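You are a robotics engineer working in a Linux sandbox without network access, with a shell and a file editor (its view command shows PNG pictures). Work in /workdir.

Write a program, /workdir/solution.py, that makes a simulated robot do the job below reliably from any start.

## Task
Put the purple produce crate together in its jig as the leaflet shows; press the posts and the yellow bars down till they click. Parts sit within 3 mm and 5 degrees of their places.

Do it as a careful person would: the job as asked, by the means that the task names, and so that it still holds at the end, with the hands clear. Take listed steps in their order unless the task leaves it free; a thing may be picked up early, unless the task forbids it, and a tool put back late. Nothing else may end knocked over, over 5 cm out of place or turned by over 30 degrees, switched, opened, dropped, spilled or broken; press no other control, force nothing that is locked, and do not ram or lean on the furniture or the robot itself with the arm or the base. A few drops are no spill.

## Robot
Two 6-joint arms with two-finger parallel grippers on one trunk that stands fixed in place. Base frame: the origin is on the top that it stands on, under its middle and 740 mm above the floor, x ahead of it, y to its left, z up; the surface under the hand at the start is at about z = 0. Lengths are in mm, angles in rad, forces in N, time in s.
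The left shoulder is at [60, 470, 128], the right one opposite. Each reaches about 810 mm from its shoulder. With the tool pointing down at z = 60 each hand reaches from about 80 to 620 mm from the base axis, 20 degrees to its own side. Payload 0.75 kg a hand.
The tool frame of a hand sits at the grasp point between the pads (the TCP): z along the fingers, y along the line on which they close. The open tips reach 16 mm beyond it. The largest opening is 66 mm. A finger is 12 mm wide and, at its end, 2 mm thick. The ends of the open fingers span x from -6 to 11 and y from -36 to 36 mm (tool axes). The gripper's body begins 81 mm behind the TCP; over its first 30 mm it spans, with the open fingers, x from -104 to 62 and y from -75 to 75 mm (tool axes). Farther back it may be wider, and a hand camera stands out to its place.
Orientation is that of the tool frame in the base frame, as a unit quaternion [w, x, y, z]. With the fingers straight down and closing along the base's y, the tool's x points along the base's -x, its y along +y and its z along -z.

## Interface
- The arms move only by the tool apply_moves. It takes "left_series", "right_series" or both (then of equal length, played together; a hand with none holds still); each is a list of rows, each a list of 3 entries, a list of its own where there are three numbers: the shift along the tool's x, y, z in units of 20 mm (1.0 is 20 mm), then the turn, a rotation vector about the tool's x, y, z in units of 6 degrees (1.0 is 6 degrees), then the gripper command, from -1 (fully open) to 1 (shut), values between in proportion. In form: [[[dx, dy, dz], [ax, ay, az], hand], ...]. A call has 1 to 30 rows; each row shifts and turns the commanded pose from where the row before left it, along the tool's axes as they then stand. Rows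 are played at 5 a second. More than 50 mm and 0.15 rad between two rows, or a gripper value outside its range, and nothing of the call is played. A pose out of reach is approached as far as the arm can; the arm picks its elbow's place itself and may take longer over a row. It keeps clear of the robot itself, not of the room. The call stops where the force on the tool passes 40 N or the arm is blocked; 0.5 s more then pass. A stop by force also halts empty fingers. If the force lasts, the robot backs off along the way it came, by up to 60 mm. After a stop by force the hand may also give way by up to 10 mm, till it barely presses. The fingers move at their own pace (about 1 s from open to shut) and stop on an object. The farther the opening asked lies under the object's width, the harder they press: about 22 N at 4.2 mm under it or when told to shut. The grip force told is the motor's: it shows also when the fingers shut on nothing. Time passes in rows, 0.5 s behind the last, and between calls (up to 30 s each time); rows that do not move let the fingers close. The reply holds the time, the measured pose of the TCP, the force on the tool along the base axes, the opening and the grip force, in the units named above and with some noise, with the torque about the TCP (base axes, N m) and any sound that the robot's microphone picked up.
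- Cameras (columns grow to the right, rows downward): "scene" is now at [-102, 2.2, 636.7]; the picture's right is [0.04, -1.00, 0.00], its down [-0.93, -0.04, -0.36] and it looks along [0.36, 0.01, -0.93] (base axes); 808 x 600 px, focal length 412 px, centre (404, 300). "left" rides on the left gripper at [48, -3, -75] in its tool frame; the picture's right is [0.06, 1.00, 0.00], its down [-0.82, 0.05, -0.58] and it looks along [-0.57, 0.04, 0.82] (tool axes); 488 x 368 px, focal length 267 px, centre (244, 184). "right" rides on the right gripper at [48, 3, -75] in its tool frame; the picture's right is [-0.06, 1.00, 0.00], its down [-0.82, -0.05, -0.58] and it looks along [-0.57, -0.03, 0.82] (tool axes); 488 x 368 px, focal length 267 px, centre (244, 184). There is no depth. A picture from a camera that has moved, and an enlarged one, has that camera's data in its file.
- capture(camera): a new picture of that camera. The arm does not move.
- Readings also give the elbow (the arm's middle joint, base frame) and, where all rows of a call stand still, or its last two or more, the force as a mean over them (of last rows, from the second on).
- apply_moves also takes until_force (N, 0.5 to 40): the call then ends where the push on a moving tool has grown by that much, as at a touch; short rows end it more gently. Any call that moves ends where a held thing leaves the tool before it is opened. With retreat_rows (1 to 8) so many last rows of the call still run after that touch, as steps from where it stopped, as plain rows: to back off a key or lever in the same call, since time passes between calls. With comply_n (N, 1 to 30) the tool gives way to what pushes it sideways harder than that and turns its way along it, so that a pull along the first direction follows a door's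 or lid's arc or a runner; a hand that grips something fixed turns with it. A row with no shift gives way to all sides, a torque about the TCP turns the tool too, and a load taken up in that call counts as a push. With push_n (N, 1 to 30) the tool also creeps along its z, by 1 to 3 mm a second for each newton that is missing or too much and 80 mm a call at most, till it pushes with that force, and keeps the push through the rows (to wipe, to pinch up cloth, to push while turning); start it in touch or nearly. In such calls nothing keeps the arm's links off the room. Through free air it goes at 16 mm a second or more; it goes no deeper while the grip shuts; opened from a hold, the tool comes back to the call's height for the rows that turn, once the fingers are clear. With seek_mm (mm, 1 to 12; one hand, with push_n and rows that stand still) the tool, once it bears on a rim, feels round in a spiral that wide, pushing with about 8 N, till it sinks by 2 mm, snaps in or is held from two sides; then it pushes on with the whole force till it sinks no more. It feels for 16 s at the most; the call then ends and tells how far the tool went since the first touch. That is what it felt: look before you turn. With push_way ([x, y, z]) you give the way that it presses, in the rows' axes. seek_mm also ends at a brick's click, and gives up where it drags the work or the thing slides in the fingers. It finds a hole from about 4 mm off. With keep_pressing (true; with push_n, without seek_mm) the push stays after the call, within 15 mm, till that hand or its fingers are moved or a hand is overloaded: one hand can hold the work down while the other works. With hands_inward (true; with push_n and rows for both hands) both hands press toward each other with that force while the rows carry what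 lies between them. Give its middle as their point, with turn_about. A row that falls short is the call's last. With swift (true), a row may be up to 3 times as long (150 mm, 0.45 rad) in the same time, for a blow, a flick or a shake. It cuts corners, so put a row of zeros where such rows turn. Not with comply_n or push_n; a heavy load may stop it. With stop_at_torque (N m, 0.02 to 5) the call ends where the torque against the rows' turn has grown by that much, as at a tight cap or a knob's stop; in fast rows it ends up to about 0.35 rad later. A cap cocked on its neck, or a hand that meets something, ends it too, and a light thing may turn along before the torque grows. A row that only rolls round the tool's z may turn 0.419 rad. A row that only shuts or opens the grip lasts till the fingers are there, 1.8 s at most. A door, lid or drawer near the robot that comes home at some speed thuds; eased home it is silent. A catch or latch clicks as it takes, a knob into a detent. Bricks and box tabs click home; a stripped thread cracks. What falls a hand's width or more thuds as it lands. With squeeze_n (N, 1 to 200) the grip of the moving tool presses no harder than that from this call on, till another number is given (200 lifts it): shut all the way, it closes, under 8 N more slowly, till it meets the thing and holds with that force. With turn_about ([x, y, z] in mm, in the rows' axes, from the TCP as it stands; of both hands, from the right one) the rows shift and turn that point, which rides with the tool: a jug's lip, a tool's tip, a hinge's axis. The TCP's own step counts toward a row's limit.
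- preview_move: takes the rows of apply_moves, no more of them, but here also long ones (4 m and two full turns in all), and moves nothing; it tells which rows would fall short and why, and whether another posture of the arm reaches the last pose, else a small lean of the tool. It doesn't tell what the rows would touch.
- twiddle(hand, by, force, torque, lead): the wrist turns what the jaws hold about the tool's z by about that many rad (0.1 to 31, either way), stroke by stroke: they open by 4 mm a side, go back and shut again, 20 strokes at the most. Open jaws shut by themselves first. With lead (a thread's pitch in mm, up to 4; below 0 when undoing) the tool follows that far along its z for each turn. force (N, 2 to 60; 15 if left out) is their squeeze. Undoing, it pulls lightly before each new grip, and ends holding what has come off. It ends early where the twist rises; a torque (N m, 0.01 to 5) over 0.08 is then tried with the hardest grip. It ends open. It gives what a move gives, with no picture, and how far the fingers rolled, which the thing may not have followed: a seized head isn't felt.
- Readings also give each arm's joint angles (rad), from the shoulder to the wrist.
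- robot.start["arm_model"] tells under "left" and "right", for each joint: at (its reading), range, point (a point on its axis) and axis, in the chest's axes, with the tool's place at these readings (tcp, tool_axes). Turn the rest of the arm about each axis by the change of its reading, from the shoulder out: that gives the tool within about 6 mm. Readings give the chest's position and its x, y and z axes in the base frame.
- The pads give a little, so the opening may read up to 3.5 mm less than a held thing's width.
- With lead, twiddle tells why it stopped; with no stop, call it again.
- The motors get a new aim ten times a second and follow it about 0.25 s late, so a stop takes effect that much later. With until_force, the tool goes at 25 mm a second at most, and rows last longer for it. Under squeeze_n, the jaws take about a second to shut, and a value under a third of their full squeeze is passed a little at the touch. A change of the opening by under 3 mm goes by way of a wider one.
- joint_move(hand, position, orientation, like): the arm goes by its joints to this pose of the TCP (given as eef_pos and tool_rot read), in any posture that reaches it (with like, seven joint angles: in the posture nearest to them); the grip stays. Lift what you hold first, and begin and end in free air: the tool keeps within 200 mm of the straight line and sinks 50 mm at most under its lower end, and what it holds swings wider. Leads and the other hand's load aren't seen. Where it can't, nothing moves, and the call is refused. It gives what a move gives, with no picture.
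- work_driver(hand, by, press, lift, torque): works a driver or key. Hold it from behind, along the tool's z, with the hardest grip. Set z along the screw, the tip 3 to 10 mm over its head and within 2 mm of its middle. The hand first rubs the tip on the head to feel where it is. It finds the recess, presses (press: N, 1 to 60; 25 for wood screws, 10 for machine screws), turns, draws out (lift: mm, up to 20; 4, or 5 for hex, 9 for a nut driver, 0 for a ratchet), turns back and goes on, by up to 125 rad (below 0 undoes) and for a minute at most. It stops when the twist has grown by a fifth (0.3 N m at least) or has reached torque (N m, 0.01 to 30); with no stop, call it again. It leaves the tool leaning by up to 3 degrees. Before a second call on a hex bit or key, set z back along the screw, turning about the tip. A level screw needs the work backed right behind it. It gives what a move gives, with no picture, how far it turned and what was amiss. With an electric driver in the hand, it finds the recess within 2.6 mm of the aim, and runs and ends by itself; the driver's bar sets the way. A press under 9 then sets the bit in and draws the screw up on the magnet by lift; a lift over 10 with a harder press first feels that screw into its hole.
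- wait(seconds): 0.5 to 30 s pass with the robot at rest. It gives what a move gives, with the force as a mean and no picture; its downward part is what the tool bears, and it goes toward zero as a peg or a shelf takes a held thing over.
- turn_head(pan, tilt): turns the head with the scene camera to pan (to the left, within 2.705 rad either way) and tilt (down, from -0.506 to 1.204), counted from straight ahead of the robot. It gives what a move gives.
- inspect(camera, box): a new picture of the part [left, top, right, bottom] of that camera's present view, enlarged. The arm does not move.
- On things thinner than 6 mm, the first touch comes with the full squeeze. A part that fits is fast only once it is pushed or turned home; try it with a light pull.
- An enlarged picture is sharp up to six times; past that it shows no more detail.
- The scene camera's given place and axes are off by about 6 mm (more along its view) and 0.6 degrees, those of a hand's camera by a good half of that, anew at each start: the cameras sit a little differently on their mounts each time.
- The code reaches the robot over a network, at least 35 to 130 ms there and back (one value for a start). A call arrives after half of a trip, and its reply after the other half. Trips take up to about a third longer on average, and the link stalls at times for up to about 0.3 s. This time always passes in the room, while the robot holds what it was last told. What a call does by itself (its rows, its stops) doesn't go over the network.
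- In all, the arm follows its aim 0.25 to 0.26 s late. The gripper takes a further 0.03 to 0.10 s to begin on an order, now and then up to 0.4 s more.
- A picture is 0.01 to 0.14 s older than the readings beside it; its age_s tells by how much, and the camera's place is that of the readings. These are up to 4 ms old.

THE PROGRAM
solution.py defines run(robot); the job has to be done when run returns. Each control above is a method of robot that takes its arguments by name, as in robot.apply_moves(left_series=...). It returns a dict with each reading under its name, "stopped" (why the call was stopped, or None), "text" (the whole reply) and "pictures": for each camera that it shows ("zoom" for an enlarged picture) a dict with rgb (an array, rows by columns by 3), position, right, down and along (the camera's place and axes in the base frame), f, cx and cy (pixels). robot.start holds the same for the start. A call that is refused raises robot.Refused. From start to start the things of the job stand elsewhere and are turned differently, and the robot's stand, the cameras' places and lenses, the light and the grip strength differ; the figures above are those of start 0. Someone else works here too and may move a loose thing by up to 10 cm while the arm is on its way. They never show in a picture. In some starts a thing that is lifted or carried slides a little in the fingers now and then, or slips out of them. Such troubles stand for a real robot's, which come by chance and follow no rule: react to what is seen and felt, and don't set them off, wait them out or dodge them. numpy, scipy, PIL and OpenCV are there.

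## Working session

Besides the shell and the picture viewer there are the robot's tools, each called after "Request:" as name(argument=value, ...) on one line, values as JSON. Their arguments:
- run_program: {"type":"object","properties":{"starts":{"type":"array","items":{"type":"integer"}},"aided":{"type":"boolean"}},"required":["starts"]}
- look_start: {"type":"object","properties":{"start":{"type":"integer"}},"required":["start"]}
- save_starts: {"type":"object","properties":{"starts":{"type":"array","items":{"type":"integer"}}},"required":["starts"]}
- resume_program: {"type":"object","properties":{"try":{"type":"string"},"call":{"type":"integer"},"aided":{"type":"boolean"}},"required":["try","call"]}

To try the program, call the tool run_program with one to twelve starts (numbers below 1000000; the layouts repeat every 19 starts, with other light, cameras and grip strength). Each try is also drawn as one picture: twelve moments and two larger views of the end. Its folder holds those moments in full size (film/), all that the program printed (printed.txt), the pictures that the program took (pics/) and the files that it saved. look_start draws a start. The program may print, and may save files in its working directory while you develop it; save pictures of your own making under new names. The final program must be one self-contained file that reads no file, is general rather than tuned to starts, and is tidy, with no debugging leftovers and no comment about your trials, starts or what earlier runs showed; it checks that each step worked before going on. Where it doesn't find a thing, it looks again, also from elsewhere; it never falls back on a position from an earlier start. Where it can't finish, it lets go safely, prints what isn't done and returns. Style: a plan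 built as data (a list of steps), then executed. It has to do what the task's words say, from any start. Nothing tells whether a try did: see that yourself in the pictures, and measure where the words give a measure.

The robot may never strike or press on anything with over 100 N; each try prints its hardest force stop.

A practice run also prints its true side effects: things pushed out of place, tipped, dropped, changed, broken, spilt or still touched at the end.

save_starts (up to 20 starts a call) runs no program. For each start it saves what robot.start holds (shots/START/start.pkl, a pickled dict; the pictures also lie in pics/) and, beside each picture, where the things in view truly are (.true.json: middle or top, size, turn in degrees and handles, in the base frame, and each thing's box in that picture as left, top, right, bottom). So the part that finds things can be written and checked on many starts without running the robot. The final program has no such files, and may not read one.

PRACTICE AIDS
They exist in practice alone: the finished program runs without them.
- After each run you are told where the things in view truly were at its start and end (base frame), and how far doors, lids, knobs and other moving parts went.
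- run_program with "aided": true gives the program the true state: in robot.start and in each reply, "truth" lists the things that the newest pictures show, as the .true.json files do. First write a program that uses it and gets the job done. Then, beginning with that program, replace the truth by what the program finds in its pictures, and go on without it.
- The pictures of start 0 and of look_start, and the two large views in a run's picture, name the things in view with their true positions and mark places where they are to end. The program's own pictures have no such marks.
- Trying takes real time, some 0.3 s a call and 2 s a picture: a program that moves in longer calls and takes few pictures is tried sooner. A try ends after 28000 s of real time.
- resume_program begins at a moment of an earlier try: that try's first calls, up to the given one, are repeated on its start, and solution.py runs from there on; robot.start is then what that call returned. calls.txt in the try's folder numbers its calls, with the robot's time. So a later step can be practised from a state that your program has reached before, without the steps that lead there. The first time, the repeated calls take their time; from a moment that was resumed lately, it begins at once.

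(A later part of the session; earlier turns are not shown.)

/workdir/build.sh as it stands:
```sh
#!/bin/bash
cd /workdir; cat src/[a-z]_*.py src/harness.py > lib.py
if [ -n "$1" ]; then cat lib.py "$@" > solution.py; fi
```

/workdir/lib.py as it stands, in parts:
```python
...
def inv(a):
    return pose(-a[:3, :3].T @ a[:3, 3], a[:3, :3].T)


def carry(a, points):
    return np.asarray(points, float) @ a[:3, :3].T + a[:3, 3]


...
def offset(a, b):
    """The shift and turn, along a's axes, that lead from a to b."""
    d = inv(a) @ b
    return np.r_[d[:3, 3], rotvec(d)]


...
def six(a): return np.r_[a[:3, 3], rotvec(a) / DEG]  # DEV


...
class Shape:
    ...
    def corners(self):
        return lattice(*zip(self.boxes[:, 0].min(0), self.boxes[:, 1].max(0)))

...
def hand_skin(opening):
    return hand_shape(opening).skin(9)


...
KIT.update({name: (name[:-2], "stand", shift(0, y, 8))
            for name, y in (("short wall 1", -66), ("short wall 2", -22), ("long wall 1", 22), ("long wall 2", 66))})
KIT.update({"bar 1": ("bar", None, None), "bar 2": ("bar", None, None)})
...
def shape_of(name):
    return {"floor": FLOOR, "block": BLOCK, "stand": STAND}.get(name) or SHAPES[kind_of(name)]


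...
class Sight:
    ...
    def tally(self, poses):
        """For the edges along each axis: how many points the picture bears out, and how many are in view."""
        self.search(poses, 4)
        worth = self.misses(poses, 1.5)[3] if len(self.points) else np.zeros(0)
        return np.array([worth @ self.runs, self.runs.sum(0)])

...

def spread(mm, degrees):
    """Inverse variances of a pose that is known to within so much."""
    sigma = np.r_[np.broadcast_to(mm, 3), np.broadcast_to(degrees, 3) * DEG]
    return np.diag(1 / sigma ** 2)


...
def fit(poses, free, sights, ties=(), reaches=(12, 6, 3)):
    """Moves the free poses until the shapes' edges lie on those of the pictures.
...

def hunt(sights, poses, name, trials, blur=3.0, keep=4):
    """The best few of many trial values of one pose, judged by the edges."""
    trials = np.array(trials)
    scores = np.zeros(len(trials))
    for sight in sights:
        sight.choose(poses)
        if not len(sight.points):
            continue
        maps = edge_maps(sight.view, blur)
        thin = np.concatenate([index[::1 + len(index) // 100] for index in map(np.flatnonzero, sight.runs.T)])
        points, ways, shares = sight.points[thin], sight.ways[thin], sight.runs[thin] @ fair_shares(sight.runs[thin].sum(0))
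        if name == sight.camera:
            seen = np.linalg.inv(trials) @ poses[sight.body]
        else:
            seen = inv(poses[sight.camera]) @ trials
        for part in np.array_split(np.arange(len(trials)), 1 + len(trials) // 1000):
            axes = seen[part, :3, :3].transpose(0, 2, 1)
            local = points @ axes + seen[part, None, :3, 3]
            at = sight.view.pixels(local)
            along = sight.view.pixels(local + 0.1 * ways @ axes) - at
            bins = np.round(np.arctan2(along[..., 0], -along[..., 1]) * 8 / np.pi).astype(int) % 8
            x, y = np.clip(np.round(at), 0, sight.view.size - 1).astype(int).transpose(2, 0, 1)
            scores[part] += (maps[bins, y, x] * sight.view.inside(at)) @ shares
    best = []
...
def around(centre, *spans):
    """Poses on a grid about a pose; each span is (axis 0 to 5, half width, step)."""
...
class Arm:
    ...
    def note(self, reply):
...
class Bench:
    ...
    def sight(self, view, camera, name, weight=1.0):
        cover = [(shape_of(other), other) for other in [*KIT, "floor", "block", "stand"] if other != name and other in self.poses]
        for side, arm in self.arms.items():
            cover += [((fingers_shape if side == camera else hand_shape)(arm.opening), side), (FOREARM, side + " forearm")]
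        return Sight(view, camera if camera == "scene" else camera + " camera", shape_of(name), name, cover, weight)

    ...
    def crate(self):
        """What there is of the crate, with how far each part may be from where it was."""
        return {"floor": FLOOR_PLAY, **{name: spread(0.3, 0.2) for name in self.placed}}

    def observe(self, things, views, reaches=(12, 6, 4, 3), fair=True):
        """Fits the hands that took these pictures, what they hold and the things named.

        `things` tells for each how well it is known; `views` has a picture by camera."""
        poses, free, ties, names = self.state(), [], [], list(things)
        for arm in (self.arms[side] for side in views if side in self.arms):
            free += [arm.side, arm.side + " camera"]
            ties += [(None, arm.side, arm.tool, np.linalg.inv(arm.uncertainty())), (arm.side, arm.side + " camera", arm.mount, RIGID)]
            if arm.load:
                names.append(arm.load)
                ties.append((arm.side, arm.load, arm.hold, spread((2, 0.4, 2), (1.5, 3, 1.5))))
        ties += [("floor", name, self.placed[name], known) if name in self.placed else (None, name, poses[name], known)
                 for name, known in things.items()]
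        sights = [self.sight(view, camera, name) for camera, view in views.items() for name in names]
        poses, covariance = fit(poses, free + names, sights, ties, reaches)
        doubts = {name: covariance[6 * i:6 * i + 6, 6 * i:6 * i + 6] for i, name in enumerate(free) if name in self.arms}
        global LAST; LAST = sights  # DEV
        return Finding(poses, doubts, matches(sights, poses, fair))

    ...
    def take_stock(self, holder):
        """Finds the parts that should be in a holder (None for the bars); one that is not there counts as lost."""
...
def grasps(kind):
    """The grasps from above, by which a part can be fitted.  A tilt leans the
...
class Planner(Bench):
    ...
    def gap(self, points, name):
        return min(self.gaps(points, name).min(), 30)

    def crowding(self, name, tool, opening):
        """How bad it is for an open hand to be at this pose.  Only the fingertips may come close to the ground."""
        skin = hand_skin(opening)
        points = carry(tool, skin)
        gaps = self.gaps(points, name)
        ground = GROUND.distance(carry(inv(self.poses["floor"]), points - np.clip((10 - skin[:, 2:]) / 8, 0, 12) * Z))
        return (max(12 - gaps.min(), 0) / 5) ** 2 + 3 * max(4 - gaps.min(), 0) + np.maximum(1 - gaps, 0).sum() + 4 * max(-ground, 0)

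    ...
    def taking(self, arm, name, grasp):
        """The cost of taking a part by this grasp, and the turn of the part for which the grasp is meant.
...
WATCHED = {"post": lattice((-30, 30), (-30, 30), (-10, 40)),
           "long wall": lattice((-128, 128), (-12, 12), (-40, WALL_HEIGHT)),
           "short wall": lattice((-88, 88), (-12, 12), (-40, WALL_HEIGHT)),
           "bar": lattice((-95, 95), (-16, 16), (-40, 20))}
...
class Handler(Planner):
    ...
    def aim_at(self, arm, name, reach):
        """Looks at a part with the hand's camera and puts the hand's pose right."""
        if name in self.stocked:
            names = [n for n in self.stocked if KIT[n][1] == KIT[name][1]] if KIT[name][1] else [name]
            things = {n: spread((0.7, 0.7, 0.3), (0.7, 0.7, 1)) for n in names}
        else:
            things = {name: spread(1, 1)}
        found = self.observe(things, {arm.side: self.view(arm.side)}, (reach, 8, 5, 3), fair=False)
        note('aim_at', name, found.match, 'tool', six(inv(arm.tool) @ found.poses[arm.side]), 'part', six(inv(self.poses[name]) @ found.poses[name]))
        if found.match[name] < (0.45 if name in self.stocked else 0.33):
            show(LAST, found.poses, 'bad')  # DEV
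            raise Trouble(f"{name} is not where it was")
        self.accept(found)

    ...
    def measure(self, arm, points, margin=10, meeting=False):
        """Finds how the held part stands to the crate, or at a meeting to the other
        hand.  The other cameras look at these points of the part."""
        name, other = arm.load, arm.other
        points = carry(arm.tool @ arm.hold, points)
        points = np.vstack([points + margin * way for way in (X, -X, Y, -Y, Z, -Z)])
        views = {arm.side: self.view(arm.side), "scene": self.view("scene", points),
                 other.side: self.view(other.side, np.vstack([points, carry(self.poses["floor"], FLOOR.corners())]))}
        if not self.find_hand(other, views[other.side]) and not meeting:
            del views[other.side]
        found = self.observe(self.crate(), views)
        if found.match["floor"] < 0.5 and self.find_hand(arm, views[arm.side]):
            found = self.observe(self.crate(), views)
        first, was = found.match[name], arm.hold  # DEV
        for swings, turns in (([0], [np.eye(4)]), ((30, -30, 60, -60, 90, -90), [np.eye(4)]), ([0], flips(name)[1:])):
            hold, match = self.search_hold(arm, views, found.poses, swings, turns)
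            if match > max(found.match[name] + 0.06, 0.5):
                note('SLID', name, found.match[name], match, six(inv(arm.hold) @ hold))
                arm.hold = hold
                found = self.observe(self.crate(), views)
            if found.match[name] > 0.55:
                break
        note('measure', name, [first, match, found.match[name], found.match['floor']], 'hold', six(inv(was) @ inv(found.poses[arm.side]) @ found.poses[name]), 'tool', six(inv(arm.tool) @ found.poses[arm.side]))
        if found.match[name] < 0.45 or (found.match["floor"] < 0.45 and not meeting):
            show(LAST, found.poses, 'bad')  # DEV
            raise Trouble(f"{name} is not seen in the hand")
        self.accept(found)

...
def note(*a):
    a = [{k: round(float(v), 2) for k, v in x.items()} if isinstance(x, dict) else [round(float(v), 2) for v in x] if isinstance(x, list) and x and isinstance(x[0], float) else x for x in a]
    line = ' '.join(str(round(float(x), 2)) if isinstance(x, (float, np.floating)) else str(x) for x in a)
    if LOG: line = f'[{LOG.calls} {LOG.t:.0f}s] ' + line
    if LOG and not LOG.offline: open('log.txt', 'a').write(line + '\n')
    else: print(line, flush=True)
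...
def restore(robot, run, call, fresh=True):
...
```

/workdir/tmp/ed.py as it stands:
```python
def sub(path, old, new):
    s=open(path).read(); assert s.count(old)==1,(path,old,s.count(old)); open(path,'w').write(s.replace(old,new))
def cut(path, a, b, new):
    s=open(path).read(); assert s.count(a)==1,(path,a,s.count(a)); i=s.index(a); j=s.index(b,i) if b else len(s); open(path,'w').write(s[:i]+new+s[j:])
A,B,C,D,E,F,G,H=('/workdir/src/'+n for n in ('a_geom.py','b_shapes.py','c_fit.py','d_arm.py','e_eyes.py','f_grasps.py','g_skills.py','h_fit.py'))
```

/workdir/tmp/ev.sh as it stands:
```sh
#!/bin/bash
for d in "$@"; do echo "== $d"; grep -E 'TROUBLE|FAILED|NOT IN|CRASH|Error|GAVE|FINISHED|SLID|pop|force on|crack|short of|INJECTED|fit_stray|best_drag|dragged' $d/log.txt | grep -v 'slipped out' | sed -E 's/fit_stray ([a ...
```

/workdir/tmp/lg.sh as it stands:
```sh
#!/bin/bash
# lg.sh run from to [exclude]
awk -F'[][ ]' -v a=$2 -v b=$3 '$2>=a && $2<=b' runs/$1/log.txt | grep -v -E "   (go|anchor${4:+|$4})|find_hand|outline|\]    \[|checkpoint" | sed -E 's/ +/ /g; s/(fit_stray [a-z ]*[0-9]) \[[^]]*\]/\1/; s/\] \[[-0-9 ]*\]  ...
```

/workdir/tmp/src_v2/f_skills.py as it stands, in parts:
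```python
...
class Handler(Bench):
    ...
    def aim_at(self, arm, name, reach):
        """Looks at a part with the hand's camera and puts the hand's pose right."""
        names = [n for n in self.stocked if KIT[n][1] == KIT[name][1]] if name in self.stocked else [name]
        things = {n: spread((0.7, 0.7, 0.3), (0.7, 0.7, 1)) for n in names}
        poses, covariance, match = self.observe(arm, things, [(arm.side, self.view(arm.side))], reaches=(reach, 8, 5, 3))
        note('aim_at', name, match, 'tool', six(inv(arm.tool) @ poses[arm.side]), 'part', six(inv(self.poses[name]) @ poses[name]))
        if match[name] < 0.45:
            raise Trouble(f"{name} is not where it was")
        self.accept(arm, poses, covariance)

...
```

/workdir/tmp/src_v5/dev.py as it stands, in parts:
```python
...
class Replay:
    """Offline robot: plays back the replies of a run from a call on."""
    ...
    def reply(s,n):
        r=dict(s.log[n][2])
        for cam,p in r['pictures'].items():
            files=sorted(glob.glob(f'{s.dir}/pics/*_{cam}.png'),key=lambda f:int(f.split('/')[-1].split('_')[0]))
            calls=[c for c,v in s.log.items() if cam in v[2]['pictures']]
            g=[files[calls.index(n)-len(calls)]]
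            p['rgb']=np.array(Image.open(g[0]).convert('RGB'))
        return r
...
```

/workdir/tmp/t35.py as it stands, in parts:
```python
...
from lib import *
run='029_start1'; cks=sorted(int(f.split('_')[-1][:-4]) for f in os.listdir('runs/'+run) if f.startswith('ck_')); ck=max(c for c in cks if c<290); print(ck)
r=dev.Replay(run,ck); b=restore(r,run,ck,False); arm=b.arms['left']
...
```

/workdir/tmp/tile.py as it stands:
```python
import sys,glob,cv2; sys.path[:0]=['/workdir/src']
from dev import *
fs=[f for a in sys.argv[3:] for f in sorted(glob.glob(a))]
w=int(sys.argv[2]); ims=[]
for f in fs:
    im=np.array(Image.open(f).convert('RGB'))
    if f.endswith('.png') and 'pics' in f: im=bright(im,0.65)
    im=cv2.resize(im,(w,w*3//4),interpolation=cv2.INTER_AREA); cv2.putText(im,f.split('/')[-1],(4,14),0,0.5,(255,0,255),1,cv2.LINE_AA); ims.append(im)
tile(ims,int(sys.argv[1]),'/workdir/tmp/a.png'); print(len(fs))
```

View /workdir/tmp/a.png

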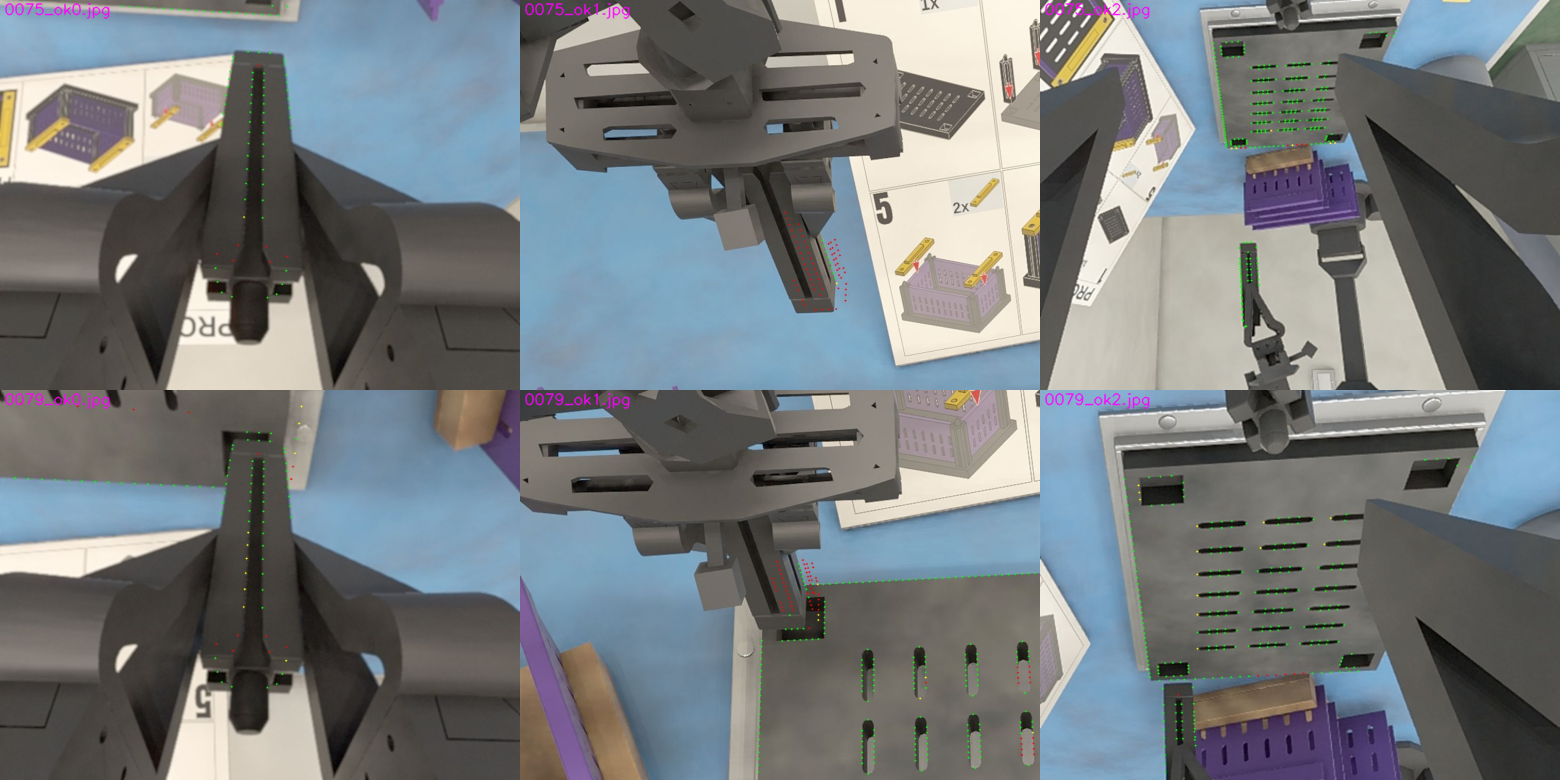

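```bash
cd /workdir; python3 - <<'E'
import sys; sys.path.insert(0,'tmp')
from ed import *
sub(C,'''def hunt(sights, poses, name, trials, blur=3.0, keep=4):
    """The best few of many trial values of one pose, judged by the edges."""''','''def hunt(sights, poses, name, trials, blur=3.0, keep=4, riders=()):
    """The best few of many trial values of one pose, judged by the edges.  The poses `riders` move with it."""''')
sub(C,"""        if name == sight.camera:
            seen = np.linalg.inv(trials) @ poses[sight.body]
        else:
            seen = inv(poses[sight.camera]) @ trials
""","""        camera, body = (trials @ (inv(poses[name]) @ poses[n]) if n in (name, *riders) else poses[n] for n in (sight.camera, sight.body))
        seen = np.linalg.inv(camera) @ body
""")
sub(C,"def spread(mm, degrees):",'''def agreement(sights, poses):
    """The share of all visible edges that the pictures bear out."""
    good, count = sum(sight.tally(poses) for sight in sights).sum(1)
    return good / max(count, 10)


def spread(mm, degrees):''')
sub(E,'''    def observe(self, things, views, reaches=(12, 6, 4, 3), fair=True):
        """Fits the hands that took these pictures, what they hold and the things named.

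        `things` tells for each how well it is known; `views` has a picture by camera."""
''','''    def observe(self, worker, things, views, reaches=(12, 6, 4, 3), fair=True):
        """Fits the hands that took these pictures, what they hold and the things named.

        `things` tells for each how well it is known; `views` has a picture by camera.  The
        working hand is also searched for farther off, for the play in its joints."""
''')
sub(E,"""        poses, covariance = fit(poses, free + names, sights, ties, reaches)
        doubts""","""        riders = [name for name in (worker.side, worker.side + " camera", worker.load) if name]
        telling = [sight for sight in sights if (sight.camera in riders) != (sight.body in riders)]
        fits = [fit(poses, free + names, sights, ties, reaches)]
        trials = around(worker.tool, (0, 12, 1.5), (1, 12, 1.5), (2, 6, 3))
        for tool in hunt(telling, poses, worker.side, trials, 5, 2, riders):
            if np.linalg.norm(offset(fits[0][0][worker.side], tool)[:3]) > 3:
                moved = {name: tool @ inv(worker.tool) @ poses[name] for name in riders}
                fits.append(fit({**poses, **moved}, free + names, sights, ties, (7, 5, 4, 3)))
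        scores = [agreement(telling, found) for found, _ in fits]
        note('   observe', scores, [six(inv(worker.tool) @ f[0][worker.side])[:3].round(1).tolist() for f in fits], 'JUMP' * int(np.argmax([scores[0] + 0.03, *scores[1:]]) > 0))
        poses, covariance = fits[np.argmax([scores[0] + 0.03, *scores[1:]])]
        doubts""")
s=open(G).read(); s=s.replace("self.observe(things,","self.observe(arm, things,").replace("self.observe(self.crate(),","self.observe(arm, self.crate(),"); open(G,'w').write(s)
E
./build.sh; cat > tmp/t36.py <<'E'
import sys,time; sys.path[:0]=['/workdir','/workdir/src']
import lib, dev
from lib import *
run='029_start1'
r=dev.Replay(run,70); b=restore(r,run,71,False); r.n=72; arm=b.arms['left']
for a in b.arms.values(): a.note(r.reply(72))
t=time.time(); b.measure(arm,shape_of(arm.load).corners(),45); print(time.time()-t)
r.n=76
for a in b.arms.values(): a.note(r.reply(76))
b.measure(arm,WATCHED['post'])
r=dev.Replay(run,283); b=restore(r,run,283,False); r.n=289; arm=b.arms['left']; arm.note(r.reply(289)); b.aim_at(arm,'long wall 1',18)
E
python3 tmp/t36.py | cut -c1-200
```

```text
[74 0s] find_hand right [0.86, 0.86, 0.86] [-0.03  0.4  -0.32  0.1  -0.24  0.02]
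[74 0s]    observe [0.5, 0.9, 0.9] [[2.5, -1.4, -0.8], [3.8, 5.0, -0.9], [3.8, 5.0, -0.9]] JUMP
[74 0s] measure post 3 [0.76, 0.76, 0.76, 0.87] hold [-0.92  0.13  0.27  0.    0.45  0.06] tool [ 3.79  4.99 -0.89 -0.31 -0.15  0.05]
1.4525446891784668
[77 0s] find_hand right [0.82, 0.82, 0.82, 0.82] [ 0.24  0.71  0.06  0.14  0.09 -0.15]
[77 0s]    observe [0.88, 0.88] [[1.6, -1.4, -0.1], [1.6, -1.4, -0.1]] 
[77 0s] measure post 3 [0.75, 0.76, 0.75, 0.83] hold [-0.5  -0.15  0.11 -0.06  0.13 -0.05] tool [ 1.57 -1.37 -0.11  0.12  0.09  0.05]
[284 0s]    observe [0.21, 0.63, 0.63] [[-0.4, -1.9, -1.1], [0.3, 4.6, 0.2], [0.3, 4.6, 0.1]] JUMP
[284 0s] aim_at long wall 1 {'short wall 2': 0.57, 'long wall 2': 0.54, 'short wall 1': 0.53, 'long wall 1': 0.86} tool [ 0.34  4.6   0.16 -0.5   0.03 -0.03] part [ 0.   -0.22 -0.01  0.35  0.06  0.09]
```

```bash
cd /workdir; tmp/ev.sh runs/029_start0 runs/029_start4 runs/029_start11 | cut -c1-135; grep -h best_way runs/029_start{0,4,11}/log.txt | awk '$(NF)!=10 && $(NF)!=24' | sed -E 's/ +/ /g' | cut -c1-110 | head -40
```

```text
== runs/029_start0
[108 193s] SLID post 4 0.6 0.77 [-0.19 -0.05 -2.95 0.01 0.21 0. ]
[226 395s] INJECTED long wall 1 4 19
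[238 406s] stray long wall 1 0.79 [202.86 182.56 9.23 79.82 0.01 -0.11]
[238 406s] best_drag left 22.28 [202.86 182.56 12.34 0. 0. 89.95] [-45. 9. 0.]
[244 458s] dragged [ 4.47 -1.83 0.28 0.57 1.32 -0.03] [ 5.3 -4.9 8.1]
[257 475s] stray long wall 1 0.78 [158.74 186.57 6.39 84.41 0.4 0.05]
[283 522s] stray long wall 1 0.78 [ 138.13 194.43 6.38 -4.39 -120.08 130.04]
[310 577s] stray long wall 1 0.75 [ 57.73 226.13 4.44 86.99 -8.29 -8.56]
[421 776s] TROUBLE slide in the left short wall something is in the left hand's way
[438 824s] INJECTED short wall 1 12 30
[451 839s] stray short wall 1 0.75 [211.81 150.45 22.67 -83.82 -55.29 79.1 ]
[505 952s] SLID short wall 1 0.74 0.87 [ 5.56 0.66 -2.01 0.46 -4.64 0.55]
[544 1029s] INJECTED short wall 2 8 30
[557 1044s] stray short wall 2 0.85 [ 36.11 254.57 2.8 -50.57 -89.19 93.48]
[573 1082s] SLID short wall 2 0.35 0.69 [-0.28 -5.75 0.19 -0.3 -0.13 -5.5 ]
[626 1178s] INJECTED bar 2 5 13
[639 1193s] stray bar 2 0.85 [ 65.89 -63.89 11.01 -108.66 131.15 -15.2 ]
[697 1331s] INJECTED bar 1 12 16
[709 1344s] stray bar 1 0.8 [ 132.01 -208.26 11.61 133.11 19.55 8.16]
[732 1404s] stray bar 1 0.66 [ 126.81 -194.94 16.34 44.84 -9.5 -22.77]
[732 1404s] best_drag right 2.6 [ 126.81 -194.94 28.16 0. 0. -44.54] [ 0. -18. 0.]
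[738 1443s] dragged [-4.38 -4.42 20.31 0.38 -0.23 -0.14] [-0.2 4.8 -1.3]
[750 1459s] stray bar 1 0.81 [ 129.69 -189.19 10.98 32.13 151.18 70.51]
[750 1459s] best_drag right 3.22 [ 129.69 -189.19 27.24 -0. -0. -134.54] [ 0. -18. 0.]
[755 1504s] dragged [-0.14 -0.39 -1.55 0.57 0.74 -0.31] [-1.5 5.4 6.4]
[767 1517s] stray bar 1 0.7 [ 128.82 -210.06 10.92 32.02 151.17 70.53]
[767 1517s] best_drag right 1.55 [ 128.82 -210.06 27.18 0. 0. 135.46] [ 0. -18. 0.]
[772 1557s] dragged [-2.7 0.39 -1.21 1.1 -0.62 -0.21] [-0.3 6.4 8.6]
[784 1568s] stray bar 1 0.82 [ 126.71 -230.58 11.1 -127.72 27.2 -12.72]
[789 1607s] said stopped in row 8 (right hand): the force on the tool changed by as much as was asked; the commanded pose now lies on t
[789 1607s] TROUBLE press on the right bar stopped in row 8 (right hand): the force on the tool changed by as much as was asked; the co
[796 1623s] best_drag right 1.54 [ 126.79 -230.59 27.42 0. 0. 45.46] [ 0. -18. 0.]
[801 1654s] dragged [ 0.01 -0.65 -1.23 -0.45 -0.62 -0.12] [-1. 5.6 7.3]
[813 1666s] stray bar 1 0.83 [ 127.25 -251.62 10.95 32.36 151.23 70.31]
[813 1666s] best_drag right 1.53 [ 127.25 -251.62 27.23 0. 0. 90.46] [-18. 0. 0.]
[818 1710s] dragged [-3.04 0.47 -1.09 0.34 -0.71 0.21] [5. 1.8 8.8]
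[830 1722s] stray bar 1 0.83 [ 106.31 -249.72 10.9 32.16 151.31 70.38]
[830 1722s] best_drag right 1.53 [ 106.31 -249.72 27.18 0. 0. 90.46] [-18. 0. 0.]
[835 1764s] dragged [-2.64 0.41 -1.1 0.33 -0.4 -0.23] [4.1 2.6 8. ]
[847 1776s] stray bar 1 0.82 [ 86.01 -247.93 11.06 -127.84 27. -12.49]
[872 1842s] stray bar 1 0.61 [ 8.62 -124.81 14.74 21.44 115.85 112.88]
[877 1883s] TROUBLE press on the right bar row 1 steps farther than a row can; nothing moved
[967 2048s] FINISHED
== runs/029_start4
[51 89s] SLID post 4 0.61 0.68 [ 0.44 -1.03 1.12 -0.87 -0.26 0.63]
[267 453s] INJECTED long wall 2 7 8
[279 464s] stray long wall 2 0.69 [127.67 -7.99 144.74 3.52 -5.21 89.43]
[366 634s] INJECTED short wall 2 23 30
[380 649s] stray short wall 2 0.85 [163.59 301.32 17.57 -83.66 -78.94 58.42]
[390 680s] TROUBLE slide in the right short wall the left fingers missed short wall 2
[404 696s] stray short wall 2 0.87 [169.77 306.85 2.26 68.64 -65.38 -68.07]
[469 821s] TROUBLE press on the left bar bar 1 is not where it was
[488 866s] INJECTED bar 1 15 19
[501 881s] stray bar 1 0.76 [ 189.81 -49.9 127.89 0.02 -0.13 -160.16]
[542 969s] INJECTED bar 2 1 15
[554 984s] stray bar 2 0.72 [ 79.53 -179.71 8.56 -1.42 -1.53 96.76]
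[592 1048s] FINISHED
== runs/029_start11
[230 399s] INJECTED long wall 1 5 21
[242 409s] stray long wall 1 0.78 [256.6 174.84 17.76 74.6 7.14 5.1 ]
[321 546s] INJECTED long wall 2 2 7
[333 558s] stray long wall 2 0.81 [142. 24.6 38.93 94.65 44.57 35.86]
[405 707s] INJECTED short wall 2 8 30
[418 722s] stray short wall 2 0.72 [181.9 271.55 23.78 91.08 10.8 38.76]
[511 926s] INJECTED short wall 1 15 30
[524 941s] stray short wall 1 0.69 [320.84 171.37 16.49 -16.85 -99.72 133.71]
[595 1071s] INJECTED bar 2 9 13
[608 1086s] stray bar 2 0.83 [197.86 -39.57 32.49 164.41 71.3 -0.83]
[673 1223s] INJECTED bar 1 7 14
[685 1236s] stray bar 1 0.75 [ 169.79 -192.81 9.25 -35.67 -175.98 2.88]
[767 1399s] FINISHED
[238 406s] best_way long wall 1 left 39.86 30.15 [-28.83 2. 85. -90. -0. -0. ] 18
[257 475s] best_way long wall 1 left 12.29 1.16 [-86.5 2. 85. 0. 127.28 127.28] 18
[283 522s] best_way long wall 1 left 11.05 0.4 [-86.5 2. 85. -90. -0. -0. ] 18
[310 577s] best_way long wall 1 left 9.65 0.04 [-57.67 2. 85. -90. -0. -0. ] 18
[451 839s] best_way short wall 1 left 25.02 0.36 [-23.25 2. 85. -90. -0. -0. ] 18
[557 1044s] best_way short wall 2 left 9.3 0.13 [-46.5 2. 85. -90. -0. -0. ] 18
[616 1147s] best_way bar 2 right 6.6 0.0 [ 0. 0. 3.03 0. -8. 0. ] 28
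[639 1193s] best_way bar 2 right 10.79 1.39 [ -48.5 0. 8.6 -0. -150. -0. ] 28
[685 1305s] best_way bar 1 right 0.36 0.01 [ 0. 0. 3.57 0. 16. 0. ] 28
[709 1344s] best_way bar 1 right 20.36 5.7 [ 58. -3. 6. -90. -0. 0.] 12
[732 1404s] best_way bar 1 right 40.09 37.8 [49.22 0. 3.1 0. 15. 0. ] 28
[750 1459s] best_way bar 1 right 59.43 42.43 [ -74.22 0. 8.9 -0. -165. -0. ] 28
[767 1517s] best_way bar 1 right 60.53 43.54 [ -74.22 0. 8.9 -0. -165. -0. ] 28
[784 1568s] best_way bar 1 right 60.39 43.4 [ -74.22 0. 8.9 -0. -165. -0. ] 28
[796 1623s] best_way bar 1 right 72.2 55.46 [ -49.22 0. 8.9 -0. -165. -0. ] 28
[813 1666s] best_way bar 1 right 35.04 20.61 [57.22 2.9 6. 89.44 11.77 11.77] 12
[830 1722s] best_way bar 1 right 30.92 16.49 [ -57.22 -2.9 6. 15.7 -119.27 -119.27] 12
[847 1776s] best_way bar 1 left 20.31 12.31 [ -57.22 2.9 6. -15.7 -119.27 119.27] 12
[872 1842s] best_way bar 1 left 12.08 4.9 [ 52.34 -5.66 6. 41.77 100.84 100.84] 12
[883 1895s] best_way bar 1 right 14.76 0.02 [ 30. 8. 10. -0. 127.28 -127.28] 20
[927 1997s] best_way bar 1 right 0.64 0.53 [ 0. 0. 3.03 0. -8. 0. ] 28
[380 649s] best_way short wall 2 left 9.25 0.2 [ 46.5 2. 85. -90. -0. -0. ] 18
[404 696s] best_way short wall 2 left 9.05 0.0 [ 46.5 2. 85. -90. -0. -0. ] 18
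[466 805s] best_way bar 1 right 6.75 0.0 [ 0. 0. 3.57 0. 16. 0. ] 28
[477 834s] best_way bar 1 right 10.33 1.73 [-30. 0. 3.03 0. 8. 0. ] 28
[501 881s] best_way bar 1 left 3.61 3.24 [ 0. 0. 3.57 0. -16. 0. ] 28
[532 948s] best_way bar 2 right 0.03 0.0 [0. 0. 2.5 0. 0. 0. ] 28
[554 984s] best_way bar 2 right 0.39 0.01 [-15. 0. 2.5 0. 0. 0. ] 28
[242 409s] best_way long wall 1 left 10.6 1.07 [-57.67 2. 85. -90. -0. -0. ] 18
[333 558s] best_way long wall 2 right 9.95 0.41 [-28.83 2. 85. -90. -0. -0. ] 18
[418 722s] best_way short wall 2 left 24.75 0.18 [-23.25 2. 85. -90. -0. -0. ] 18
[524 941s] best_way short wall 1 left 12.66 2.29 [ 23.25 2. 85. 0. 127.28 127.28] 18
[584 1038s] best_way bar 2 right 6.6 0.01 [0. 0. 3.03 0. 8. 0. ] 28
[608 1086s] best_way bar 2 right 14.11 0.14 [ -0. 0. 9. 0. 180. 0.] 28
[660 1195s] best_way bar 1 right 0.64 0.17 [15. 0. 3.03 0. 8. 0. ] 28
[685 1236s] best_way bar 1 right 15.34 0.29 [ -46. 0. 12.93 -0. -150. -0. ] 28
[729 1346s] best_way bar 1 right 0.59 0.49 [0. 0. 3.03 0. 8. 0. ] 28
```

```bash
cd /workdir; tmp/lg.sh 029_start0 412 423; echo; tmp/lg.sh 029_start0 264 272; echo; tmp/lg.sh 029_start0 852 878 | cut -c1-140; echo; tmp/lg.sh 029_start4 463 478 | cut -c1-150;  echo; tmp/lg.sh 029_start4 383 391
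```

```text
[412 752s] inspect long wall 2 {'long wall 2': 0.93, 'floor': 0.9} [ 0.39 0.34 -0.86 0.19 -0.01 0.06]
[412 752s] #### STEP slide in the left short wall
[414 752s] stock {'short wall 1': 0.83, 'short wall 2': 0.79}
[414 752s] best_way short wall 2 left 100.68 74.95 [45. 0. 76.32 0. 45. 0. ] 10
[417 770s] aim_at short wall 2 {'short wall 2': 0.94, 'short wall 1': 0.86} tool [ 0.09 0.01 -0.08 0.04 0.01 -0.05] part [ 0. 0.05 -0. -0.07 -0. -0.21]
[418 772s] glide [-0.89 0.05 -1.34] [ 0.16 -0.12 -0.17] F[ 0.9 -0.8 2.7]
[419 774s] glide [16.29 5.77 -7.18] [-1.29 2.41 -1.87] F[-4.7 2.2 34. ]
[420 774s] aim_at short wall 2 {'short wall 2': 0.89, 'short wall 1': 0.01} tool [ 0.22 0.1 -0.2 0.02 0.02 -0.02] part [ 0. -0. -0.01 0. -0.01 -0.1 ]
[421 776s] settle [18.31 8.45 -8.88] [-1.98 2.65 -2.01] F[-1.9 4.3 39.5]
[421 776s] TROUBLE slide in the left short wall something is in the left hand's way
[421 776s] #### STEP draw the hands back

[264 499s] settle [ 0.28 -1.13 0.17] [-0.07 -0.14 -0.23] F[ 1. -0.7 2.4]
[265 501s] glide [-0.54 -0.09 -2.42] [ 0.04 -0.19 -0.18] F[1.1 3.5 7.5]
[266 502s] clasp long wall 1 17.5 miss [-0.64 -0.4 0.15 0.03 -0.18 -0.3 ]
[266 502s] way_out [ 0.12 -0.85 8.67 -0.02 -9.95 -0.98]
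[267 504s] glide [-0.47 -1.58 2.38] [0.31 0.38 0.54] F[-0.8 0.5 -4.9]
[268 505s] glide [ 6.72 -2.54 1.22] [ 0.57 0.32 -2.02] F[ 3. -4.2 -3.1]
[269 507s] said stopped in row 7 (left hand): the held thing left the tool; the commanded pose is now the measured one
[269 507s] TROUBLE slide in the far long wall long wall 1 slipped out of the left hand
[269 507s] #### STEP draw the hands back
[270 509s] LOST long wall 1 0.2

[852 1813s] glide [ 1.26 2.67 -3.04] [-0.56 0.18 -0.26] F[0.3 9.6 0.4]
[853 1815s] glide [ 2.08 2.83 -2.27] [-0.29 0.12 0.29] F[ 0. 10.9 0.9]
[854 1815s] aim_at bar 1 {'bar 1': 0.95} tool [ 0.32 -0.26 0.21 0.02 -0.01 -0.07] part [-0.14 -0.05 -0.1 0.04 0.17 -0.02]
[855 1817s] settle [ 2.71 -0.64 -0.04] [0.1 0.17 0.34] F[ 1.7 -1. 4.4]
[856 1820s] settle [ 0.83 -0.21 -0.47] [-0.13 0.14 0.09] F[ 1.6 -1.1 4.9]
[857 1821s] clasp bar 1 11.4 miss [-0.19 1.36 -0.4 -0.67 -0.19 -0.17]
[857 1821s] way_out [0. 0. 0. 0. 0. 0.]
[858 1824s] fetch left bar 1 inf inf
[858 1824s] passing 6.66 [ 0. 0. 3.03 12.56 -0. 179.56] at [ 186.51 -4. 202.1 -2.31 62.04 -151.07]
[860 1830s] said stopped in row 17 (left hand): the held thing left the tool; the commanded pose is now the measured one
[860 1830s] TROUBLE press on the right bar bar 1 slipped out of the left hand
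[860 1830s] #### STEP draw the hands back
[861 1831s] LOST bar 1 0.1
[864 1839s] #### STEP press on the right bar
[872 1842s] fit_stray bar 1 0.61 [ 8.62 -124.81 14.74 21.44 115.85 112.88]
[872 1842s] best_way bar 1 left 12.08 4.9 [ 52.34 -5.66 6. 41.77 100.84 100.84] 12
[876 1883s] aim_at bar 1 {'bar 1': 0.84} tool [-0.07 -0.12 -0.04 0.07 -0.03 -0.03] part [-0. -0.03 0.05 -0.03 0.05 0.04]
[877 1883s] TROUBLE press on the right bar row 1 steps farther than a row can; nothing moved
[877 1883s] #### STEP draw the hands back

[463 805s] inspect short wall 2 {'short wall 2': 0.87, 'floor': 0.73} [-0.29 -0.24 -0.17 -0.41 -0.42 0.02]
[463 805s] #### STEP press on the left bar
[465 805s] find_bar 0.67 [ 48.07 -284.78 -0. 0. -0.01 91.67]
[466 805s] find_bar 0.7 [ 116.42 -262.05 -0. 0. -0.01 97.34]
[466 805s] best_way bar 1 right 6.75 0.0 [ 0. 0. 3.57 0. 16. 0. ] 28
[469 821s] aim_at bar 1 {'bar 1': 0.04} tool [-0.01 -0.53 -0.01 0.05 0. 0.02] part [-0. 0.1 -0. -0.03 -0. 0.05]
[469 821s] TROUBLE press on the left bar bar 1 is not where it was
[469 821s] #### STEP draw the hands back
[474 834s] #### STEP press on the left bar
[476 834s] find_bar 0.7 [ 116.42 -262.05 -0. 0. -0.01 97.33]
[477 834s] find_bar 0.68 [ 68.05 -189.93 -0. 0. -0.01 90.8 ]
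[477 834s] best_way bar 1 right 10.33 1.73 [-30. 0. 3.03 0. 8. 0. ] 28

[383 669s] aim_at short wall 2 {'short wall 2': 0.88} tool [ 0.46 -0.7 0.62 0.21 0.02 -0.1 ] part [-0.17 -0.26 -0.29 -0.02 -0.1 0.09]
[384 670s] glide [-1.25 -0.81 -0.66] [ 0.14 -0.19 0.39] F[-1.3 -0.3 2.5]
[385 673s] glide [-1.04 0.17 -0.39] [ 0.01 -0.55 0.28] F[-1.7 -0.3 3.2]
[386 673s] aim_at short wall 2 {'short wall 2': 0.83} tool [-0.09 0.02 0.16 0.04 0. 0. ] part [ 0.03 -0.06 0.01 -0.05 0.03 0.08]
[387 675s] settle [-0.37 0.87 1.95] [-0.24 -0.22 -0.07] F[1.3 0.6 1.3]
[388 677s] settle [ 0.39 0.01 -0.05] [ 0.09 -0.25 -0.06] F[0.4 0.2 1.8]
[389 679s] glide [-1.33 0.01 -1.67] [ 0.12 -0.26 0.38] F[-1.4 -0.4 4.6]
[390 680s] clasp short wall 2 0.0 miss [-3.14 1.85 -0.34 -0.12 -0.46 0.2 ]
[390 680s] TROUBLE slide in the right short wall the left fingers missed short wall 2
[390 680s] #### STEP draw the hands back
```

```bash
cd /workdir; cat > tmp/t37.py <<'E'
import sys,time; sys.path[:0]=['/workdir','/workdir/src']
import lib, dev
from lib import *
run='029_start0'; r=dev.Replay(run,412); b=restore(r,run,412,False); b.take_stock('stand'); arm=b.arms['left']
for n in ('stand','short wall 1','short wall 2'): print(n,six(b.poses[n]), six(inv(b.poses['stand'])@b.poses[n]))
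print(len(b.failed))
for n in ('short wall 1','short wall 2'):
  for g in grasps('short wall')[27:30]:
    t=b.poses[n]@g.hand; print(n,b.taking(arm,n,g)[0],b.crowding(n,t,g.opening),b.gap(carry(t,hand_skin(g.opening)),n))
r=dev.Replay(run,864); b=restore(r,run,864,False); arm=b.arms['left']
for c in range(873,877):
    print(c,r.log[c][0],len(r.log[c][1].get('left_series',[])), r.log[c][2]['left_joint angles'], r.log[c][2]['stopped'])
E
python3 tmp/t37.py; grep -E "^\[87[3-7]" runs/029_start0/log.txt | cut -c1-150; python3 tmp/tile.py 2 700 runs/029_start0/show/0417_ok0.jpg runs/029_start0/show/0420_ok0.jpg
```

```text
[414 0s] stock {'short wall 1': 0.83, 'short wall 2': 0.79}
stand [226.   338.52  -0.    -0.     0.    12.59] [0. 0. 0. 0. 0. 0.]
short wall 1 [239.52 269.44   8.06  -7.15  -0.61  12.91] [ -1.88 -70.37   8.06  -7.16   0.17   0.33]
short wall 2 [228.76 315.33   8.12   7.36   0.88  12.92] [ -2.37 -23.24   8.12   7.4    0.07   0.34]
0
short wall 1 118.87467440533443 118.84448335919994 -4.843784627875635
short wall 1 120.83942515506685 120.77266033101081 -4.959944705241526
short wall 1 120.82427248484377 120.80564193812214 -4.9595640981955
short wall 2 118.57246523618927 118.5571192143434 -4.8278374898522145
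short wall 2 120.61543683199471 120.58322450073089 -4.950316167394959
short wall 2 120.61547124501556 120.58534270670965 -4.9502450684881865
873 apply_moves 30 [1.791, -0.173, 0.0, 1.918, -0.571, 1.087, 1.148] None
874 apply_moves 15 [1.868, 0.035, 0.0, 1.723, -0.663, 1.18, 1.346] None
875 apply_moves 9 [1.869, 0.037, 0.0, 1.723, -0.668, 1.178, 1.356] None
[874 1882s]    go [ 88.48 134.08  37.72]
[875 1883s]    go [ 88.25 133.32 148.27]
[876 1883s] aim_at bar 1 {'bar 1': 0.84} tool [-0.07 -0.12 -0.04  0.07 -0.03 -0.03] part [-0.   -0.03  0.05 -0.03  0.05  0.04]
[877 1883s] TROUBLE press on the right bar row 1 steps farther than a row can; nothing moved
[877 1883s] #### STEP draw the hands back
2Traceback (most recent call last):
  File "/workdir/tmp/t37.py", line 12, in <module>
    print(c,r.log[c][0],len(r.log[c][1].get('left_series',[])), r.log[c][2]['left_joint angles'], r.log[c][2]['stopped'])
                                                                ~~~~~~~~~~~^^^^^^^^^^^^^^^^^^^^^
KeyError: 'left_joint angles'
```

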